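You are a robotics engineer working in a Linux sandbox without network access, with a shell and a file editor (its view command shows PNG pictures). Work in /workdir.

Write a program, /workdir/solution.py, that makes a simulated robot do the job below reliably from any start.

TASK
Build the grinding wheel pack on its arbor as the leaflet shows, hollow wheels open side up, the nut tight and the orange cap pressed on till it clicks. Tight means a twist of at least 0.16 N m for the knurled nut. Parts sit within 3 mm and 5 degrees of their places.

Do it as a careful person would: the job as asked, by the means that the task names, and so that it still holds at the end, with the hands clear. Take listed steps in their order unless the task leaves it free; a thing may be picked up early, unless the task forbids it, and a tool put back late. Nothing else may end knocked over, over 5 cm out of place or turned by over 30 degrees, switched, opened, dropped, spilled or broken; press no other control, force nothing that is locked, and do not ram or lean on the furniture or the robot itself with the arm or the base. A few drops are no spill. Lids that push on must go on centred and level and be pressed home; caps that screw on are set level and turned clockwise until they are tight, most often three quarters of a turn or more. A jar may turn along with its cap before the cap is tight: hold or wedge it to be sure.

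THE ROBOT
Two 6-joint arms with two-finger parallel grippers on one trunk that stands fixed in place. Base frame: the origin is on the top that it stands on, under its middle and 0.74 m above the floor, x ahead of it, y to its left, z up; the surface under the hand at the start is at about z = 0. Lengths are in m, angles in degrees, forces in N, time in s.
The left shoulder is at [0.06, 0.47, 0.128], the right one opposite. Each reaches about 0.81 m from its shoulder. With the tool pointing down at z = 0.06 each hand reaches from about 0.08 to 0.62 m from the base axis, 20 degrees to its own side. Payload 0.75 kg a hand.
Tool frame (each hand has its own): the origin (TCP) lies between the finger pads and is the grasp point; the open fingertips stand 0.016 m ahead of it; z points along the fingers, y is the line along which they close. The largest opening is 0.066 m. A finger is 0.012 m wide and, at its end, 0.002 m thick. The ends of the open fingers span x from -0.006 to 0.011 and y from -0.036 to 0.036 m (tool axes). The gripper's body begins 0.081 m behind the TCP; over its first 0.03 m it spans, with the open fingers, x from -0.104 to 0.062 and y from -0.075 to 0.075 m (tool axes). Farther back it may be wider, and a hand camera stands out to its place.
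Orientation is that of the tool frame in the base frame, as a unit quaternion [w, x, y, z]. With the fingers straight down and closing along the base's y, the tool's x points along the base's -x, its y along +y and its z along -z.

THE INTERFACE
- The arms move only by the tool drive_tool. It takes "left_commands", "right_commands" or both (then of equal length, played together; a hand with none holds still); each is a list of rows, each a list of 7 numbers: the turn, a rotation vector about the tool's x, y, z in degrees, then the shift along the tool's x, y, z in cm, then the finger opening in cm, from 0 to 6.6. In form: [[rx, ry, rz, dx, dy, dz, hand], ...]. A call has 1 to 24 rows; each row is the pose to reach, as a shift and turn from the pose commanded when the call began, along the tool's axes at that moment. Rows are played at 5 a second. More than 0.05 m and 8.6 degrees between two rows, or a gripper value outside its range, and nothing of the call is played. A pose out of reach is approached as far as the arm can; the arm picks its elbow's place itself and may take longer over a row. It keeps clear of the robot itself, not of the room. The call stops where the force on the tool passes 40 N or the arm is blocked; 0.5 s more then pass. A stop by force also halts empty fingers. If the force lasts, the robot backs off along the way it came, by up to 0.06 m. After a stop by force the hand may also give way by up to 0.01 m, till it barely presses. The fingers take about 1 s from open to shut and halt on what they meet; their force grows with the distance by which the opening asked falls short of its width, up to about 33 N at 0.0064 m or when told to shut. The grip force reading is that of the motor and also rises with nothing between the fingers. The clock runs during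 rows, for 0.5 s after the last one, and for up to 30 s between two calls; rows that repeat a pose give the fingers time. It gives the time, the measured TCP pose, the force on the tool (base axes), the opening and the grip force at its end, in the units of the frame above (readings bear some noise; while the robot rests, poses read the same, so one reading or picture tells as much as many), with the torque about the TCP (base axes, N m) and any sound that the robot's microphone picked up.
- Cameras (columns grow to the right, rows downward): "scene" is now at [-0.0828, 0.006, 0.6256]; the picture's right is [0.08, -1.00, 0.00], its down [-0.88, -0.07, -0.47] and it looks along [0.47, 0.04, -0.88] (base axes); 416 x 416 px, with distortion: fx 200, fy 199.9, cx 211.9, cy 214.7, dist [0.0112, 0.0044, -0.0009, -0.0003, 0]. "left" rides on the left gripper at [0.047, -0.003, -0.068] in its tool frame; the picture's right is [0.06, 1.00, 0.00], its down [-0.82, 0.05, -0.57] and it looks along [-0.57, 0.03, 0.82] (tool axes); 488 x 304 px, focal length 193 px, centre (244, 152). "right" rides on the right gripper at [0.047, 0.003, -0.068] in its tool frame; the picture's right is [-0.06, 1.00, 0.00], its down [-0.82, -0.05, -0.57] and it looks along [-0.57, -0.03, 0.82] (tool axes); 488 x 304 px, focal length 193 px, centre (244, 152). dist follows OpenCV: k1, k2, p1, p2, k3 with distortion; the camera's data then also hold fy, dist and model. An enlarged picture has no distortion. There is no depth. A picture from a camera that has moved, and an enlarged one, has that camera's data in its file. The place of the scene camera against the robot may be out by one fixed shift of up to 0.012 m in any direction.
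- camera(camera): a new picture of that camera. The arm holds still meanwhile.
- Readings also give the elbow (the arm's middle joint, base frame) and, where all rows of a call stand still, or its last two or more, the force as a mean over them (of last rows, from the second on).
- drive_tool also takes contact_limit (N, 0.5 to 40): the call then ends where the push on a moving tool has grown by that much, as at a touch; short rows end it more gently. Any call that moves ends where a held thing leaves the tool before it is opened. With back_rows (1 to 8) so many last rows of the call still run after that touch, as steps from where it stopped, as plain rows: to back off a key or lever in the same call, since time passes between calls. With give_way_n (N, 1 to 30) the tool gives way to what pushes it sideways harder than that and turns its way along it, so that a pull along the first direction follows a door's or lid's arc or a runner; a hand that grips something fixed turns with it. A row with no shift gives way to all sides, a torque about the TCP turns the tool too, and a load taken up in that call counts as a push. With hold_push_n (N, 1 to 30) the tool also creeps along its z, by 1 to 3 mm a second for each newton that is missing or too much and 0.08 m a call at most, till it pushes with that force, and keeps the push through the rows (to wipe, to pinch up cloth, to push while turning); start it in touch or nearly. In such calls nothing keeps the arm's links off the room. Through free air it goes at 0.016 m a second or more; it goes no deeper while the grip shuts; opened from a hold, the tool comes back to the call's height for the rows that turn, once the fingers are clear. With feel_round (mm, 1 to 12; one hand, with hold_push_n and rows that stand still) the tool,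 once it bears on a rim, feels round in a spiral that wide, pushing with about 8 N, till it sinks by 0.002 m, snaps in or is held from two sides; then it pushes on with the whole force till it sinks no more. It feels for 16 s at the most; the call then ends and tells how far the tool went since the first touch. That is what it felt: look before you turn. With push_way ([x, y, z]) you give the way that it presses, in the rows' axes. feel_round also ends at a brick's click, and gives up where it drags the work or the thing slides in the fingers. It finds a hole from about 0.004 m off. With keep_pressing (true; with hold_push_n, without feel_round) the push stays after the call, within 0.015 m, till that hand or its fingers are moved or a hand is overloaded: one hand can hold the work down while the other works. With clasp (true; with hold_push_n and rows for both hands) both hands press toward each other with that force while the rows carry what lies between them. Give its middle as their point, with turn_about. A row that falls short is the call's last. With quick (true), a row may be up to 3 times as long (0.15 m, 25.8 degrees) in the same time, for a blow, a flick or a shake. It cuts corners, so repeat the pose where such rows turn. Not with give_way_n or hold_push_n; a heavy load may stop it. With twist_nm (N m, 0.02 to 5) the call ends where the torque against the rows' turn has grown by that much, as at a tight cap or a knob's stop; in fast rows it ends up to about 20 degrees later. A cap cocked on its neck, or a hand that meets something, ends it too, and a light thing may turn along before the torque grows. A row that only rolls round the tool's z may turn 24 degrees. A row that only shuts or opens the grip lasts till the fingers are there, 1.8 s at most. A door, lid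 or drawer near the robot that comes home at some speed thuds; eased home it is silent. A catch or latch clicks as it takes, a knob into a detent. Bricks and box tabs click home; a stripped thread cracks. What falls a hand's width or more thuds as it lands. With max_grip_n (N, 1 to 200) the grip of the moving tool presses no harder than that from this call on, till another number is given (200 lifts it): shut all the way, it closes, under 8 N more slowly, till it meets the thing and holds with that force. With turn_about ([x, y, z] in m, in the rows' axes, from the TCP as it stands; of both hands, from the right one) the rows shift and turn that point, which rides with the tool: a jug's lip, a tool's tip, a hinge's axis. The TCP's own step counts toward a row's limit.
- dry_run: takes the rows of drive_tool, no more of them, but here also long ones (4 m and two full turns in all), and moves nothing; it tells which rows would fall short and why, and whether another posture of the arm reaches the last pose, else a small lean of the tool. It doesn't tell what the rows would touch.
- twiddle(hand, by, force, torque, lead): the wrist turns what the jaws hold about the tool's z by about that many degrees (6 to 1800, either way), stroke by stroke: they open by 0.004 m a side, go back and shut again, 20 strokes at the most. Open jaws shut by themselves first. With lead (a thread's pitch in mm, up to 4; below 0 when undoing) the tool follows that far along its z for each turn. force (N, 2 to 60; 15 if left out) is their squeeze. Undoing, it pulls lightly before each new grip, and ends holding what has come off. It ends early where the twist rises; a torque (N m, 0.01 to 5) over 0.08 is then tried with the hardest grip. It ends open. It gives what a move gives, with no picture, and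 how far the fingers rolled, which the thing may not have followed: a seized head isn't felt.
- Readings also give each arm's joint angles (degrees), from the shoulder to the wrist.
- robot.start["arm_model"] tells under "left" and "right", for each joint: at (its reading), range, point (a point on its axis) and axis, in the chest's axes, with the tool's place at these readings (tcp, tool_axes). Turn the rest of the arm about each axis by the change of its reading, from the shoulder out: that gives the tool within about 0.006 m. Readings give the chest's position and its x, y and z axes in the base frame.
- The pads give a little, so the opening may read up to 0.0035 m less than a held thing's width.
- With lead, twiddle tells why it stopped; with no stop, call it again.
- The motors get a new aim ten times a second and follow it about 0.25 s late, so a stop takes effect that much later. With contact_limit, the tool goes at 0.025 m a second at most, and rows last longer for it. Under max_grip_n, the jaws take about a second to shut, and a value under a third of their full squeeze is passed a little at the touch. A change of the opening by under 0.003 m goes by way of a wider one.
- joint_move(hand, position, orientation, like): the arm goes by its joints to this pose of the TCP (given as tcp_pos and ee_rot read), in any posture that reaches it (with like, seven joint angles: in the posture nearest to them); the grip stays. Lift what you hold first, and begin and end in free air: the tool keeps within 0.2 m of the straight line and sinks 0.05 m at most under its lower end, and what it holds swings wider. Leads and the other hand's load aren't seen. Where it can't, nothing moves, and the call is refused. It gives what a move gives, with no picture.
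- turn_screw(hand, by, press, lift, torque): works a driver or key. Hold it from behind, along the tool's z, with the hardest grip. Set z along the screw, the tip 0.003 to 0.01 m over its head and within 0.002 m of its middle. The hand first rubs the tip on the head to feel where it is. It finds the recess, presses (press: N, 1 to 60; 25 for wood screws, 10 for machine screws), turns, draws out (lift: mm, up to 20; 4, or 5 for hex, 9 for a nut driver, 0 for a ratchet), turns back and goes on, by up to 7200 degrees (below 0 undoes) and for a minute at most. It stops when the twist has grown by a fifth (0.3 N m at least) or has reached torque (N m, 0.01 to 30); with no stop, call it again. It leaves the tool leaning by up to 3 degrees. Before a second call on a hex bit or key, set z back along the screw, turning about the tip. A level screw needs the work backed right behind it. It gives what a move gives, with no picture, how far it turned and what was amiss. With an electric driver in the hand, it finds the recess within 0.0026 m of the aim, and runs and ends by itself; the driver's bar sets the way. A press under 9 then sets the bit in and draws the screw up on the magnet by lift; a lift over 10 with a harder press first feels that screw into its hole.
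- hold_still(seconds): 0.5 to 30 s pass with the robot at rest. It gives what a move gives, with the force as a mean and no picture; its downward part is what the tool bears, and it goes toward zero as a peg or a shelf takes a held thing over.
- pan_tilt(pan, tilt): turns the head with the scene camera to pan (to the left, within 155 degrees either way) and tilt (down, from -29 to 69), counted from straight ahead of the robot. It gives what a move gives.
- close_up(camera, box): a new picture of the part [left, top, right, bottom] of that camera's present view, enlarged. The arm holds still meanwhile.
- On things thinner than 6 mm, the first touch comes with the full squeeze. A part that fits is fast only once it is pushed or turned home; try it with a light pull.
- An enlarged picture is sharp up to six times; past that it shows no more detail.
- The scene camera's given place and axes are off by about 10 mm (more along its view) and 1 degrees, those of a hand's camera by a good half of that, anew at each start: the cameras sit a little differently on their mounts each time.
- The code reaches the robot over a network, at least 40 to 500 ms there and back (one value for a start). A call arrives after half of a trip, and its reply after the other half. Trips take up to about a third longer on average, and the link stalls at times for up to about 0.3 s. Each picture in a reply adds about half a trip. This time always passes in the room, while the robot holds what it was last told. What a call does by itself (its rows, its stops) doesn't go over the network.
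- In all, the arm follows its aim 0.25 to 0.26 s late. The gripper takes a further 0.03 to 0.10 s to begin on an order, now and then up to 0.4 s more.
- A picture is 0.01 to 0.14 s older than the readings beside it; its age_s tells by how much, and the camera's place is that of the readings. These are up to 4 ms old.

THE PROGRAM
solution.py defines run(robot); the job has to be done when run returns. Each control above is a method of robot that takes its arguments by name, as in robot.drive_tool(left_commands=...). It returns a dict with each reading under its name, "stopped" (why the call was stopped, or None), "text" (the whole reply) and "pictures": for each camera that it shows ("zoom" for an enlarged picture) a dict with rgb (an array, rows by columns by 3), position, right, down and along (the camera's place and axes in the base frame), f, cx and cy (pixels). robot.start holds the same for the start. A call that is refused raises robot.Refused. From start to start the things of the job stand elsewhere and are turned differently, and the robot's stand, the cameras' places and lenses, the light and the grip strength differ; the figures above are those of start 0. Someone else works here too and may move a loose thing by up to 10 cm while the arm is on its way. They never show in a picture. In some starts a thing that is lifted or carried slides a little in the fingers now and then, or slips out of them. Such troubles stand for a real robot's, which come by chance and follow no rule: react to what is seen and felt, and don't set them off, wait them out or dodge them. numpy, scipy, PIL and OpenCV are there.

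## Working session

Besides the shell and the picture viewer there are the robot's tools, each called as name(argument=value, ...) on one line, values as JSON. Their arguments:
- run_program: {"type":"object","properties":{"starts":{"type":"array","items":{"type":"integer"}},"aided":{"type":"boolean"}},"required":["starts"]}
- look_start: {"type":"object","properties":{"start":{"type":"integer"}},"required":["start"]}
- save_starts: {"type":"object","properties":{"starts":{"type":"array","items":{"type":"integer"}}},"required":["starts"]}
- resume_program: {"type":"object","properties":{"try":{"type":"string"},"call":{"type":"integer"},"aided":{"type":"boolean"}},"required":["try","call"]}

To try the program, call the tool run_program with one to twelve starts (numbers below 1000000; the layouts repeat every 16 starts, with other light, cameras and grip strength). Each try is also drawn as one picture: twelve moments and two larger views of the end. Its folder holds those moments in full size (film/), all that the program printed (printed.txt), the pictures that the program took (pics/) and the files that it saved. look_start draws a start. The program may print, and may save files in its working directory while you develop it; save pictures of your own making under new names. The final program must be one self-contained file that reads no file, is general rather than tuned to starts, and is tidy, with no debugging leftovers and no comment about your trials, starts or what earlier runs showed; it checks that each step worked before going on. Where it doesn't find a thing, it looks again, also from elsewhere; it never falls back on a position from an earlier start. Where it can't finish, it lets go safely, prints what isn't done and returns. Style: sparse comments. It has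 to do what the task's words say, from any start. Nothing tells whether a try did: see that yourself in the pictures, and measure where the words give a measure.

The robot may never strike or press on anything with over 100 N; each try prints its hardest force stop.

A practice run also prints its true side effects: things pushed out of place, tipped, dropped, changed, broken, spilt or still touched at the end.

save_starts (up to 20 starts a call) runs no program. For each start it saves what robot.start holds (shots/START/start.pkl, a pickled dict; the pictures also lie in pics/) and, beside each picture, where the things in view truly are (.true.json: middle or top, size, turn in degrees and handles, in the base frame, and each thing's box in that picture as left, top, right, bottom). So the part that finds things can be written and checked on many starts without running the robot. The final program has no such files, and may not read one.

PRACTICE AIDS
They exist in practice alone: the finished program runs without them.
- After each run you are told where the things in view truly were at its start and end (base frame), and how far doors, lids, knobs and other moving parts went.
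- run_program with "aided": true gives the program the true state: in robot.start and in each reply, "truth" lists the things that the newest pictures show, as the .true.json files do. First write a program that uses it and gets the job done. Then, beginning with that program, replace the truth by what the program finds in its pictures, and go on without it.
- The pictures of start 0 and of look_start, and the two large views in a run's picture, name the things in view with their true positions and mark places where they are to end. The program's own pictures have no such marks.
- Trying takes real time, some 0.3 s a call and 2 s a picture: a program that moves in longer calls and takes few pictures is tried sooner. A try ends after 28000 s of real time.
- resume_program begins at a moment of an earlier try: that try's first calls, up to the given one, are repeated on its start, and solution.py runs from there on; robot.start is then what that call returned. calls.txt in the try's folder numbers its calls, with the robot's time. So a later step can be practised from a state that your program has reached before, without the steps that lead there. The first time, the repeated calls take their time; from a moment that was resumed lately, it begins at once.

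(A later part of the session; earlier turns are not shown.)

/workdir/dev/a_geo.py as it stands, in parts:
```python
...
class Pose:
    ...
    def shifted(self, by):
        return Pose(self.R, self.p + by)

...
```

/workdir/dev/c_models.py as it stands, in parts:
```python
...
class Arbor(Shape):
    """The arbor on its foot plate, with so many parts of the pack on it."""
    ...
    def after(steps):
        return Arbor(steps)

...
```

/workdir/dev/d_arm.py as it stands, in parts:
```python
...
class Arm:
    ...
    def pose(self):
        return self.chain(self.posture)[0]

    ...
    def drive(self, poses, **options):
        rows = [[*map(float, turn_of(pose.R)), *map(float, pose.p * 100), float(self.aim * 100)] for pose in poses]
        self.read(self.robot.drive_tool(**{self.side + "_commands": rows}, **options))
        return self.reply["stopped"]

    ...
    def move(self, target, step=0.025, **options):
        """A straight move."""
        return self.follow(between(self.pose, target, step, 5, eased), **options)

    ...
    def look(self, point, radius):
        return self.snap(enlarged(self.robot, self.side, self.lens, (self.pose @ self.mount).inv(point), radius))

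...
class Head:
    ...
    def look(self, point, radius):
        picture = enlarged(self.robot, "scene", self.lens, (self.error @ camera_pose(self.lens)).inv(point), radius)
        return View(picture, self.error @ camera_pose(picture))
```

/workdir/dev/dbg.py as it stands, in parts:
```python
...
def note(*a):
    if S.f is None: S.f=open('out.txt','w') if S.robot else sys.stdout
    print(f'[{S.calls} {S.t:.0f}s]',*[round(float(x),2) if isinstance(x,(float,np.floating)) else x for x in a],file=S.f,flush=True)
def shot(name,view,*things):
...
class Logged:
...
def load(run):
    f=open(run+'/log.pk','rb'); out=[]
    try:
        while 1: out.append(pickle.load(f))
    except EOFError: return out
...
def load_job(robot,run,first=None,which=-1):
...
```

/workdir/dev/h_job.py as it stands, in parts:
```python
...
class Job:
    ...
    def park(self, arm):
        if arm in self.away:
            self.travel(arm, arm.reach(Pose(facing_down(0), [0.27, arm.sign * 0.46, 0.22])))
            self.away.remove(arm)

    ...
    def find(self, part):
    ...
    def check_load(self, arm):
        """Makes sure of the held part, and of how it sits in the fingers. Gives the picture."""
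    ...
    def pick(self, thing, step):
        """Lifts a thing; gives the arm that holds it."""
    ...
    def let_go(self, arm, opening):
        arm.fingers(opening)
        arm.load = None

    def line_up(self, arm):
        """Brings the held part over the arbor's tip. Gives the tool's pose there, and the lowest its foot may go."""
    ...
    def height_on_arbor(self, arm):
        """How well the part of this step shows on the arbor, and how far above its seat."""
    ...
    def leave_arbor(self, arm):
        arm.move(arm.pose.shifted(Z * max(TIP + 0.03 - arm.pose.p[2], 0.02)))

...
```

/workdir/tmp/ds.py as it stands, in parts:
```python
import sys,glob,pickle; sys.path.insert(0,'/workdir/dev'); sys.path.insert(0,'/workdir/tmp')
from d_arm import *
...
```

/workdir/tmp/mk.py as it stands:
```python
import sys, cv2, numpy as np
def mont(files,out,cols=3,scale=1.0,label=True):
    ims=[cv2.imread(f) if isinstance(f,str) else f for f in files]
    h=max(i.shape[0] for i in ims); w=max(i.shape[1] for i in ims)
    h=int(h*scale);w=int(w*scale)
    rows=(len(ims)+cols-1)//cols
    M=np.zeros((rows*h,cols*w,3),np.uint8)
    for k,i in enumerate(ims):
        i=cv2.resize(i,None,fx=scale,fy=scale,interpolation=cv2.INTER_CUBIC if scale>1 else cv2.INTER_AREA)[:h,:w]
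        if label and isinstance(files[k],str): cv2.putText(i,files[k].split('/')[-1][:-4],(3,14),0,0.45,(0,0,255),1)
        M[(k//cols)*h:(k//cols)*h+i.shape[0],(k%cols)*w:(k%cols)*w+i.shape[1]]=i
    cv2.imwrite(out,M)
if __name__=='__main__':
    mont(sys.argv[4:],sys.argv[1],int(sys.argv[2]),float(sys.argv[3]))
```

```bash
cd /workdir; cut -c1-220 runs/019_start6/out.txt
```

```text
[1 527s] shut 139.61 28.9 33.1 [-3.8  6.3  0.1] [-2.2 -3.1  0.7]  None
[2 528s] fast 40.13 28.9 33.1 [-1.2  1.4  1.4] [ 3.9 -1.2  0.9]  None
[3 529s]  step 36.36 28.9 32.4 [-2.1  3.7 -0.9] [ 1.6 -1.8  1.1]  None
[4 530s]  step 32.19 28.9 32.9 [-3.5  3.9 -0.5] [ 2.  -1.8  1.1]  None
[5 531s]  step 27.96 28.9 32.7 [-3.6  3.8  0.3] [ 1.9 -2.4  1.1]  None
[6 532s]  step 24.19 28.9 32.9 [-2.2  4.5 -0.4] [ 1.5 -2.   1.2]  None
[7 532s]  step 19.94 28.9 33.4 [-4.3  5.  -0.3] [ 1.7 -2.9  1.2]  None
[8 533s]  step 16.14 28.9 33.5 [-1.9 -0.1  0.4] [ 2.9 -2.2  1.1]  None
[9 534s]  step 12.02 28.9 32.5 [-0.7 -0.7  1.7] [ 2.8 -1.9  1. ]  None
[10 535s]  step 7.98 28.9 33.2 [-0.6 -1.6  2.1] [ 2.4 -2.1  1.2]  None
[11 536s]  step 4.15 28.9 32.8 [-1.6  1.5  1. ] [ 2.2 -3.   1.5]  None
[12 536s]  step 0.24 28.9 33.5 [-4.2  5.   0.1] [ 0.5 -3.7  1.7]  None
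[13 537s]  step -3.76 28.9 33.2 [-4.2  5.6 -0.6] [ 0.5 -3.8  2.5]  None
[14 538s]  step -7.54 28.9 33.0 [-3.   4.1  0.5] [ 0.5 -2.3  2.9]  None
[15 539s]  step -11.41 28.9 32.6 [-3.7  5.  -0.1] [ 0.6 -3.8  3.7]  None
[16 539s]  step -15.38 28.9 33.9 [-3.6  5.8  0. ] [ 0.3 -3.5  3.6]  None
[17 540s]  step -19.46 28.9 33.5 [-4.8  5.3 -0.5] [ 0.  -3.6  3.6]  None
[18 541s]  step -23.48 29.2 32.8 [-3.8  3.7 -0.7] [ 1.1 -1.2  4.9]  None
[19 542s]  step -27.16 29.2 33.2 [-2.2  0.3  1.5] [1.4 0.3 4.3]  None
[20 542s]  step -31.45 29.2 32.8 [-1.5 -1.5  1.2] [ 1.3 -0.6  3.4]  None
[21 543s]  step -35.59 28.9 33.0 [-2.   0.7  0. ] [-0.6  0.   2.3]  None
[22 544s]  step -39.66 28.6 32.9 [-2.   1.1  0.1] [-1.  -1.2  2.6]  None
[23 545s]  step -42.9 28.6 32.7 [-2.   0.7  0. ] [-1.2 -0.1  4.8]  None
[24 546s]  step -46.58 28.6 33.9 [-2.  -2.4  2.6] [-0.6 -0.4  6.6]  None
[25 546s]  undo -45.99 28.6 33.2 [ 0.  -3.3  2.6] [ 1.1 -0.4 -1.7]  None
[26 547s]  undo -43.49 28.6 33.3 [ 1.1 -1.8  1. ] [ 0.1 -0.1 -3.5]  None
[27 548s]  undo -40.36 28.4 33.0 [ 1.4 -2.2  2.9] [ 0.7  0.1 -3.8]  None
[28 549s]  undo -37.4 28.4 33.5 [ 1.5 -3.6  1.5] [-0.1  0.4 -4.1]  None
[29 549s]  undo -34.31 28.4 32.9 [-1.6  4.5  0.3] [-1.8 -0.1 -3.7]  None
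[30 550s]  undo -31.14 28.4 33.4 [-0.6  2.4 -0.4] [-1.4  0.3 -3.2]  None
[31 551s]  undo -28.0 28.4 33.3 [-0.2  2.7 -0.3] [-0.6  1.6 -2.7]  None
[32 552s]  undo -25.2 28.4 32.8 [-1.2  2.3 -0.9] [-1.6  1.8 -2.3]  None
[33 552s]  undo -22.19 28.4 33.3 [ 1.7 -3.5  1.5] [-0.1  2.4 -2.2]  None
[34 553s]  undo -18.8 28.4 32.8 [-0.3  0.5 -0.5] [-1.1  1.4 -1.3]  None
[35 554s]  undo -15.78 28.4 33.5 [ 2.  -3.9  0.6] [-1.2  2.  -1.3]  None
[36 555s]  undo -12.61 28.4 33.0 [ 2.2 -4.2  1.8] [-0.8  2.2 -1.3]  None
[37 556s]  undo -9.85 28.4 33.3 [-0.1  1.4 -0.4] [-1.4  2.1 -0.8]  None
[38 556s]  undo -6.59 28.4 32.9 [ 0.5 -4.4  1.1] [-0.7  2.6 -0.9]  None
[39 558s] back 53.03 28.4 32.7 [-0.4  2.2  0.4] [-3.3  0.  -0.9]  None
[40 560s] tw 0.1 20 -28.75 28.4 32.9 [ 0.1  1.8 -0.3] [-0.6  1.2 -2.3] stopped in row 5 (left hand): the torque grew by the amount asked; the commanded None
[40 560s] 
[41 562s] back 51.66 28.4 33.1 [1.  1.1 1.6] [-2.4 -1.9 -1.6]  None
[42 566s] tw 0.1 8 -29.5 28.4 33.0 [ 1.3  1.8 -1. ] [-0.5  1.4 -2.5] stopped in row 12 (left hand): the torque grew by the amount asked; the commande None
[42 566s] 
[43 568s] back 50.55 28.4 33.2 [1.2 1.3 1.1] [-3.  -1.1 -1.2]  None
[44 569s] tw 0.2 20 -45.24 28.9 33.1 [ 3.2 -2.8  0.4] [ 1.1  2.3 -2.7] stopped in row 7 (left hand): the torque grew by the amount asked; the commanded None
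[44 569s] 
[45 571s] back 35.09 28.9 32.5 [2.3 0.1 0.7] [-3.4  0.5 -0.8]  None
[46 575s] tw 0.2 8 -62.1 28.4 33.0 [ 0.9  1.5 -0.4] [-0.9 -0.4 -3.3] stopped in row 13 (left hand): the torque grew by the amount asked; the commande None
[46 575s] 
[47 577s] back 17.85 28.4 33.1 [ 3.1 -0.8  0.1] [-3.4 -0.8 -0.9]  None
[48 584s] tw 0.2 4 -61.31 28.4 32.5 [-0.3  1.2 -0.8] [-1.  -1.6 -3.3] stopped in row 21 (left hand): the torque grew by the amount asked; the commande None
[48 584s] oints allow a turn about the tool's z of: [110.0, -230.0]
chest position: [-0.0001, -0.0, 0.1281]
chest axes: [[1.0, 0.0, 0.0], [0.0, 1.0, 0.0], [0.0, 0.0, 1.0]]
head pan, tilt: [4.1, 55.1]
stopped in row 21 (left hand): the torque grew by the amount asked; the commanded pose is now the measured one
[49 586s] back 18.59 28.4 32.9 [1.3 1.6 0. ] [-3.5 -0.6 -0.8]  None
```

```bash
cd /workdir
cat > solution.py <<'E'
import sys; sys.path.insert(0,'/workdir/dev')
from h_job import *
from dbg import Logged, save_job, load_job
def run(robot):
    job=load_job(Logged(robot),'/workdir/runs/018_start6','/workdir/runs/017_start6'); room=job.room; room.stack=Arbor.after(10); job.step=10
    arm=job.pick(job.find(CAP),10); top,lowest=job.line_up(arm); note(lowest/MM)
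    def st(tag,s=None): note(tag,((arm.pose@arm.load.pose).p-room.arbor.p)/MM-[0,0,8],arm.opening/MM,arm.force,arm.torque*10,(s or '')[:80],arm.reply.get('heard'))
    st('top'); arm.move(top.shifted(-Z*5*MM),0.003); st('near')
    for k in range(30):
        s=arm.drive([Pose(p=arm.pose.R.T@(-Z*1.5*MM))]); st(' step',s)
        if arm.force[2]>32 or s: break
    job.check_load(arm); st('seen')
    job.let_go(arm,0.03); job.leave_arbor(arm); job.height_on_arbor(arm); job.park(arm)
    v=job.head.look(room.arbor(Z*0.15),0.04); shot('head',v)
E
```

```text
(no output)
```

resume_program(try="018_start6", call=370)

```text
start 6: the program ran to its end; ended at 597 s after 56 calls; force stops 0; side effects: none; picture: runs/020_start6/film.png
truly, at the start (base frame, m): back flange middle [0.157, -0.093, 0.023], turned -87.0 degrees; flat grinding wheel middle [0.194, 0.194, 0.023], turned -93.0 degrees; short spacer middle [0.283, 0.349, 0.023], turned -93.0 degrees; pointed grinding wheel middle [0.279, 0.269, 0.023], turned -93.0 degrees; long spacer middle [0.386, 0.165, 0.01], turned -102.0 degrees; dish grinding wheel middle [0.411, 0.281, 0.007], turned 148.0 degrees; short spacer middle [0.24, -0.169, 0.023], turned -87.0 degrees; cup grinding wheel middle [0.367, 0.01, 0.01], turned 89.0 degrees; clamp collar middle [0.199, 0.274, 0.023], turned -93.0 degrees; knurled nut middle [0.111, -0.2, 0.01], turned 12.0 degrees; thread cap middle [0.379, -0.065, 0.008], turned -60.0 degrees; peg board middle [0.239, 0.272, 0.012], turned -93.0 degrees; work shorts middle [0.139, -0.702, 0.032], its own corners (two of the hem, then the upper outer ends) [[0.095, -0.694, 0.001], [0.105, -0.807, 0.001], [0.214, -0.816, 0.006], [0.235, -0.695, 0.002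]], the middle of its top edge [0.172, -0.777, 0.001], 19% lying open; wheel pack leaflet middle [0.567, 0.01, 0.133], turned -93.0 degrees; peg board middle [0.2, -0.171, 0.012], turned -87.0 degrees
truly, at the end (base frame, m): flat grinding wheel middle [0.267, 0.04, 0.058], turned -78.0 degrees; pointed grinding wheel middle [0.267, 0.04, 0.078], turned -128.0 degrees; long spacer middle [0.267, 0.04, 0.093], turned -122.0 degrees; dish grinding wheel middle [0.267, 0.04, 0.109], turned 83.0 degrees; cup grinding wheel middle [0.267, 0.04, 0.13], turned 19.0 degrees; clamp collar middle [0.267, 0.04, 0.133], turned -60.0 degrees; knurled nut middle [0.267, 0.04, 0.148], turned -121.0 degrees; thread cap middle [0.267, 0.04, 0.169], turned -57.0 degrees; peg board middle [0.238, 0.272, 0.012], turned -93.0 degrees; work shorts middle [0.139, -0.702, 0.032], its own corners (two of the hem, then the upper outer ends) [[0.095, -0.694, 0.001], [0.105, -0.807, 0.001], [0.214, -0.816, 0.006], [0.235, -0.695, 0.002]], the middle of its top edge [0.172, -0.777, 0.001], 19% lying open; peg board middle [0.199, -0.171, 0.012], turned -87.0 degrees; shipping label middle [0.425, 0.805, 0.075], turned -90.0 degrees; label feeder middle [0.451, 0.805, 0.038], turned -90.0 degrees
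```

```bash
cd /workdir; cut -c1-220 runs/020_start6/out.txt;  python3 tmp/mk.py tmp/m.png 3 0.5 runs/020_start6/dbg/*
```

```text
[0 0s]   grasp 3.95 right lean 15.54 15.0 [ 51.9  29.5  88.9   1.4  46.2 -11. ]
[4 550s]   inspect orange cap 0.65 rival 0 [ 4.  -2.3 -9. ] 0.75
[4 550s]   grasp 5.59 right lean 15.02 15.0 [ 50.5  30.3  88.2   4.5  46.9 -15.7]
[6 553s]   track 0.62 [ 0.1  0.4 -0.8] 0.21
[8 555s]   track 0.64 [ 0.  -0.1 -0.3] 0.12
[9 556s]    settle [ 0.6 -0.2  0.2] [-0.  -0.3  0.3] [ 0.9 -1.3  1.4]
[9 556s]   at grip [ 0.6 -0.2  0.2] [ 0.9 -1.3  1.4]
[10 557s]   shut 20.8 [ 5.3  0.  11.6]
[13 559s]   in hand 0.41 [ 5.5 -0.  11.3] 0.08 free 0.43 [ 5.1  0.2 12.2] 0.38 was [ 5.3  0.  11.6] 20.8
[15 562s]   in hand 0.34 [ 5.7 -0.2 11. ] 0.16 free 0.38 [ 5.4  0.1 11.7] 0.03 was [ 5.5 -0.  11.3] 20.8
[15 562s]   arbor offset [-0.2 -0.7 -0. ] (np.float64(0.5730597078662341), np.float32(0.586443))
[16 563s]    settle [ 2.9 -1.2  0.7] [ 0.3  0.1 -0.6] [ 4.8 11.8  2.6]
[17 564s]    settle [ 0.4 -1.2 -1.3] [-0.6  0.2  0.2] [ -4.1 -10.   -4.2]
[18 565s]    settle [-0.8  0.9  1.6] [ 0.7 -0.3  0.3] [ 4.2 11.4  3.7]
[19 566s]    settle [-0.6 -0.8 -2.3] [-0.4  0.2  0.2] [-4.3 -8.8 -3.5]
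[19 566s]   over tip [-0.6 -0.8 -2.3] [-4.3 -8.8 -3.5]
[19 566s] 157.28
[19 566s] top [ -0.8  -1.5 171.7] 20.8 [-4.3 -8.8 -3.5] [0.4 0.  0.1]  None
[20 566s] near [  1.4  -0.  171.3] 20.8 [ 4.8 10.7  3.8] [-0.9  0.5  0.4]  None
[21 567s]  step [  1.3  -0.9 170.3] 20.8 [ 4.8 11.8  3. ] [-0.6  0.5  0.7]  None
[22 568s]  step [  1.5  -0.5 169.4] 20.8 [ 4.6 10.3  2.8] [-0.9  0.3  0.4]  None
[23 569s]  step [  1.3  -0.6 168.4] 20.8 [ 4.3 11.   3.4] [-0.7  0.1  1. ]  None
[24 569s]  step [  1.2  -0.8 168. ] 20.8 [ 3.8 10.1  4.4] [-1.1  0.4  0.5]  None
[25 570s]  step [  1.1  -0.9 167.9] 20.8 [3.3 9.5 4.8] [-1.4  0.3  0.6]  None
[26 571s]  step [  1.1  -1.1 167.9] 20.8 [3.2 8.8 5.5] [-1.7  0.7  0.8]  None
[27 572s]  step [  1.   -1.3 167.7] 20.8 [2.9 7.7 6.3] [-1.6  0.6  0.6]  None
[28 572s]  step [  0.8  -1.4 167.5] 20.8 [0.5 2.8 3.3] [-1.2  0.2  0.7]  None
[29 573s]  step [  0.8  -1.5 167.2] 20.8 [2.9 6.4 6.6] [-1.6  0.2  0.5]  None
[30 574s]  step [  0.7  -1.6 166.9] 20.8 [2.4 5.9 8.2] [-1.8  0.5  0.5]  None
[31 575s]  step [  0.5  -2.  164.4] 20.8 [1.2 3.3 4.3] [-1.3 -0.2  0.3]  None
[32 576s]  step [  0.2  -1.8 162.7] 20.8 [0.9 3.8 2.6] [-1.3  0.2  0.4]  None
[33 576s]  step [  0.2  -1.8 161.7] 20.8 [2.3 5.2 5.3] [-1.3  0.4  0.9]  None
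[34 577s]  step [  0.2  -1.8 161.7] 20.8 [1.2 2.9 6.7] [-1.8  0.3  1. ]  None
[35 578s]  step [  0.2  -1.7 161.6] 20.8 [1.  2.9 9.4] [-2.4  0.5  0.2]  None
[36 579s]  step [  0.2  -1.7 161.5] 20.8 [1.2 3.8 9. ] [-2.   0.3  0.4]  None
[37 579s]  step [  0.2  -1.8 161.5] 20.8 [ 1.4  3.4 10. ] [-2.2  0.5  0.2]  None
[38 580s]  step [  0.2  -1.8 161.4] 20.8 [0.6 3.1 9.7] [-1.6  0.4  0.5]  None
[39 581s]  step [  0.2  -1.8 161.4] 20.8 [ 1.   2.8 11.3] [-2.1  0.6  0.1]  None
[40 582s]  step [  0.1  -2.2 160.7] 21.1 [-1.7 -0.8 11.1] [-2.5  0.2  0.4]  snap
[41 582s]  step [  0.1  -2.2 160.6] 20.8 [-1.  -0.5  9.8] [-2.9  0.9  0. ]  None
[42 583s]  step [  0.1  -2.1 160.6] 20.8 [-0.4  0.  13.2] [-3.2  1.   0.1]  None
[43 584s]  step [  0.1  -2.1 160.6] 20.8 [-0.4 -0.5 14.6] [-3.   1.1  0.1]  None
[44 585s]  step [  0.1  -2.1 160.6] 20.8 [-1.2  0.4 13.5] [-3.1  0.7  0.1]  None
[45 586s]  step [  0.1  -2.  160.6] 20.8 [-0.9 -1.3 14. ] [-3.9  0.3  0.3]  None
[46 586s]  step [  0.1  -2.1 160.6] 20.8 [-2.4 -1.7 15.6] [-3.1  0.4  0.7]  None
[47 587s]  step [  0.1  -2.1 160.6] 20.8 [-2.4 -2.  15.6] [-3.2  0.9  0.5]  None
[48 588s]  step [  0.2  -2.  160.6] 20.8 [-2.7 -3.3 16.1] [-3.3  0.5  0.8]  None
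[49 589s]  step [  0.1  -1.9 160.6] 20.8 [-2.  -2.8 17.2] [-3.2  0.9  0.8]  None
[50 590s]  step [  0.1  -1.9 160.6] 20.8 [-2.2 -3.8 17.3] [-2.6  1.   0.5]  None
[51 590s]   in hand 0.13 [ 6.1 -0.3 10.9] 0.18 free 0.32 [ 5.7  0.1 11.4] 3.63 was [ 5.7 -0.2 11. ] 20.8
[51 590s] seen [ -0.5  -0.9 160.3] 20.8 [-2.2 -3.8 17.3] [-2.6  1.   0.5]  None
[54 592s]   on arbor 0.53 [-0.3 -0.1  2.6] 0.09 at seat 0.53
```

View /workdir/tmp/m.png

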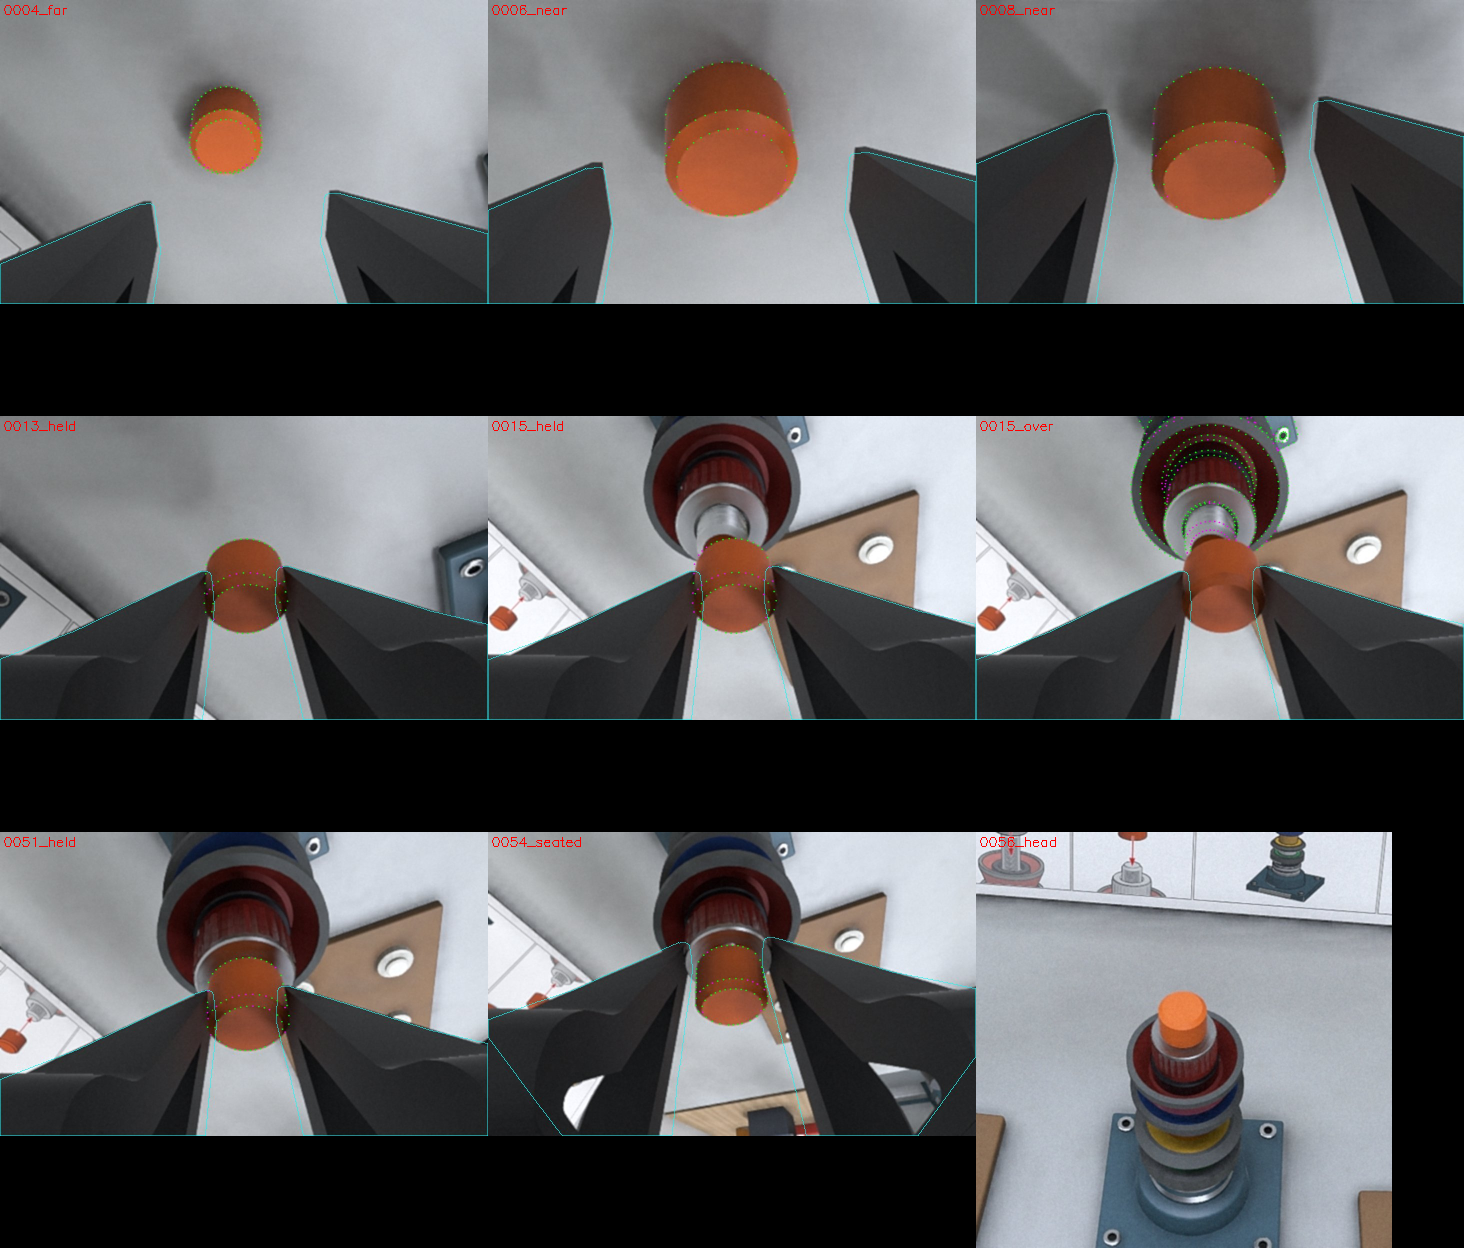

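```bash
cd /workdir
python3 tmp/mk.py tmp/m.png 3 0.5 runs/017_start6/dbg/*seated* runs/017_start6/dbg/026[048]* runs/017_start6/dbg/027[47]*held*
```

```text
(no output)
```

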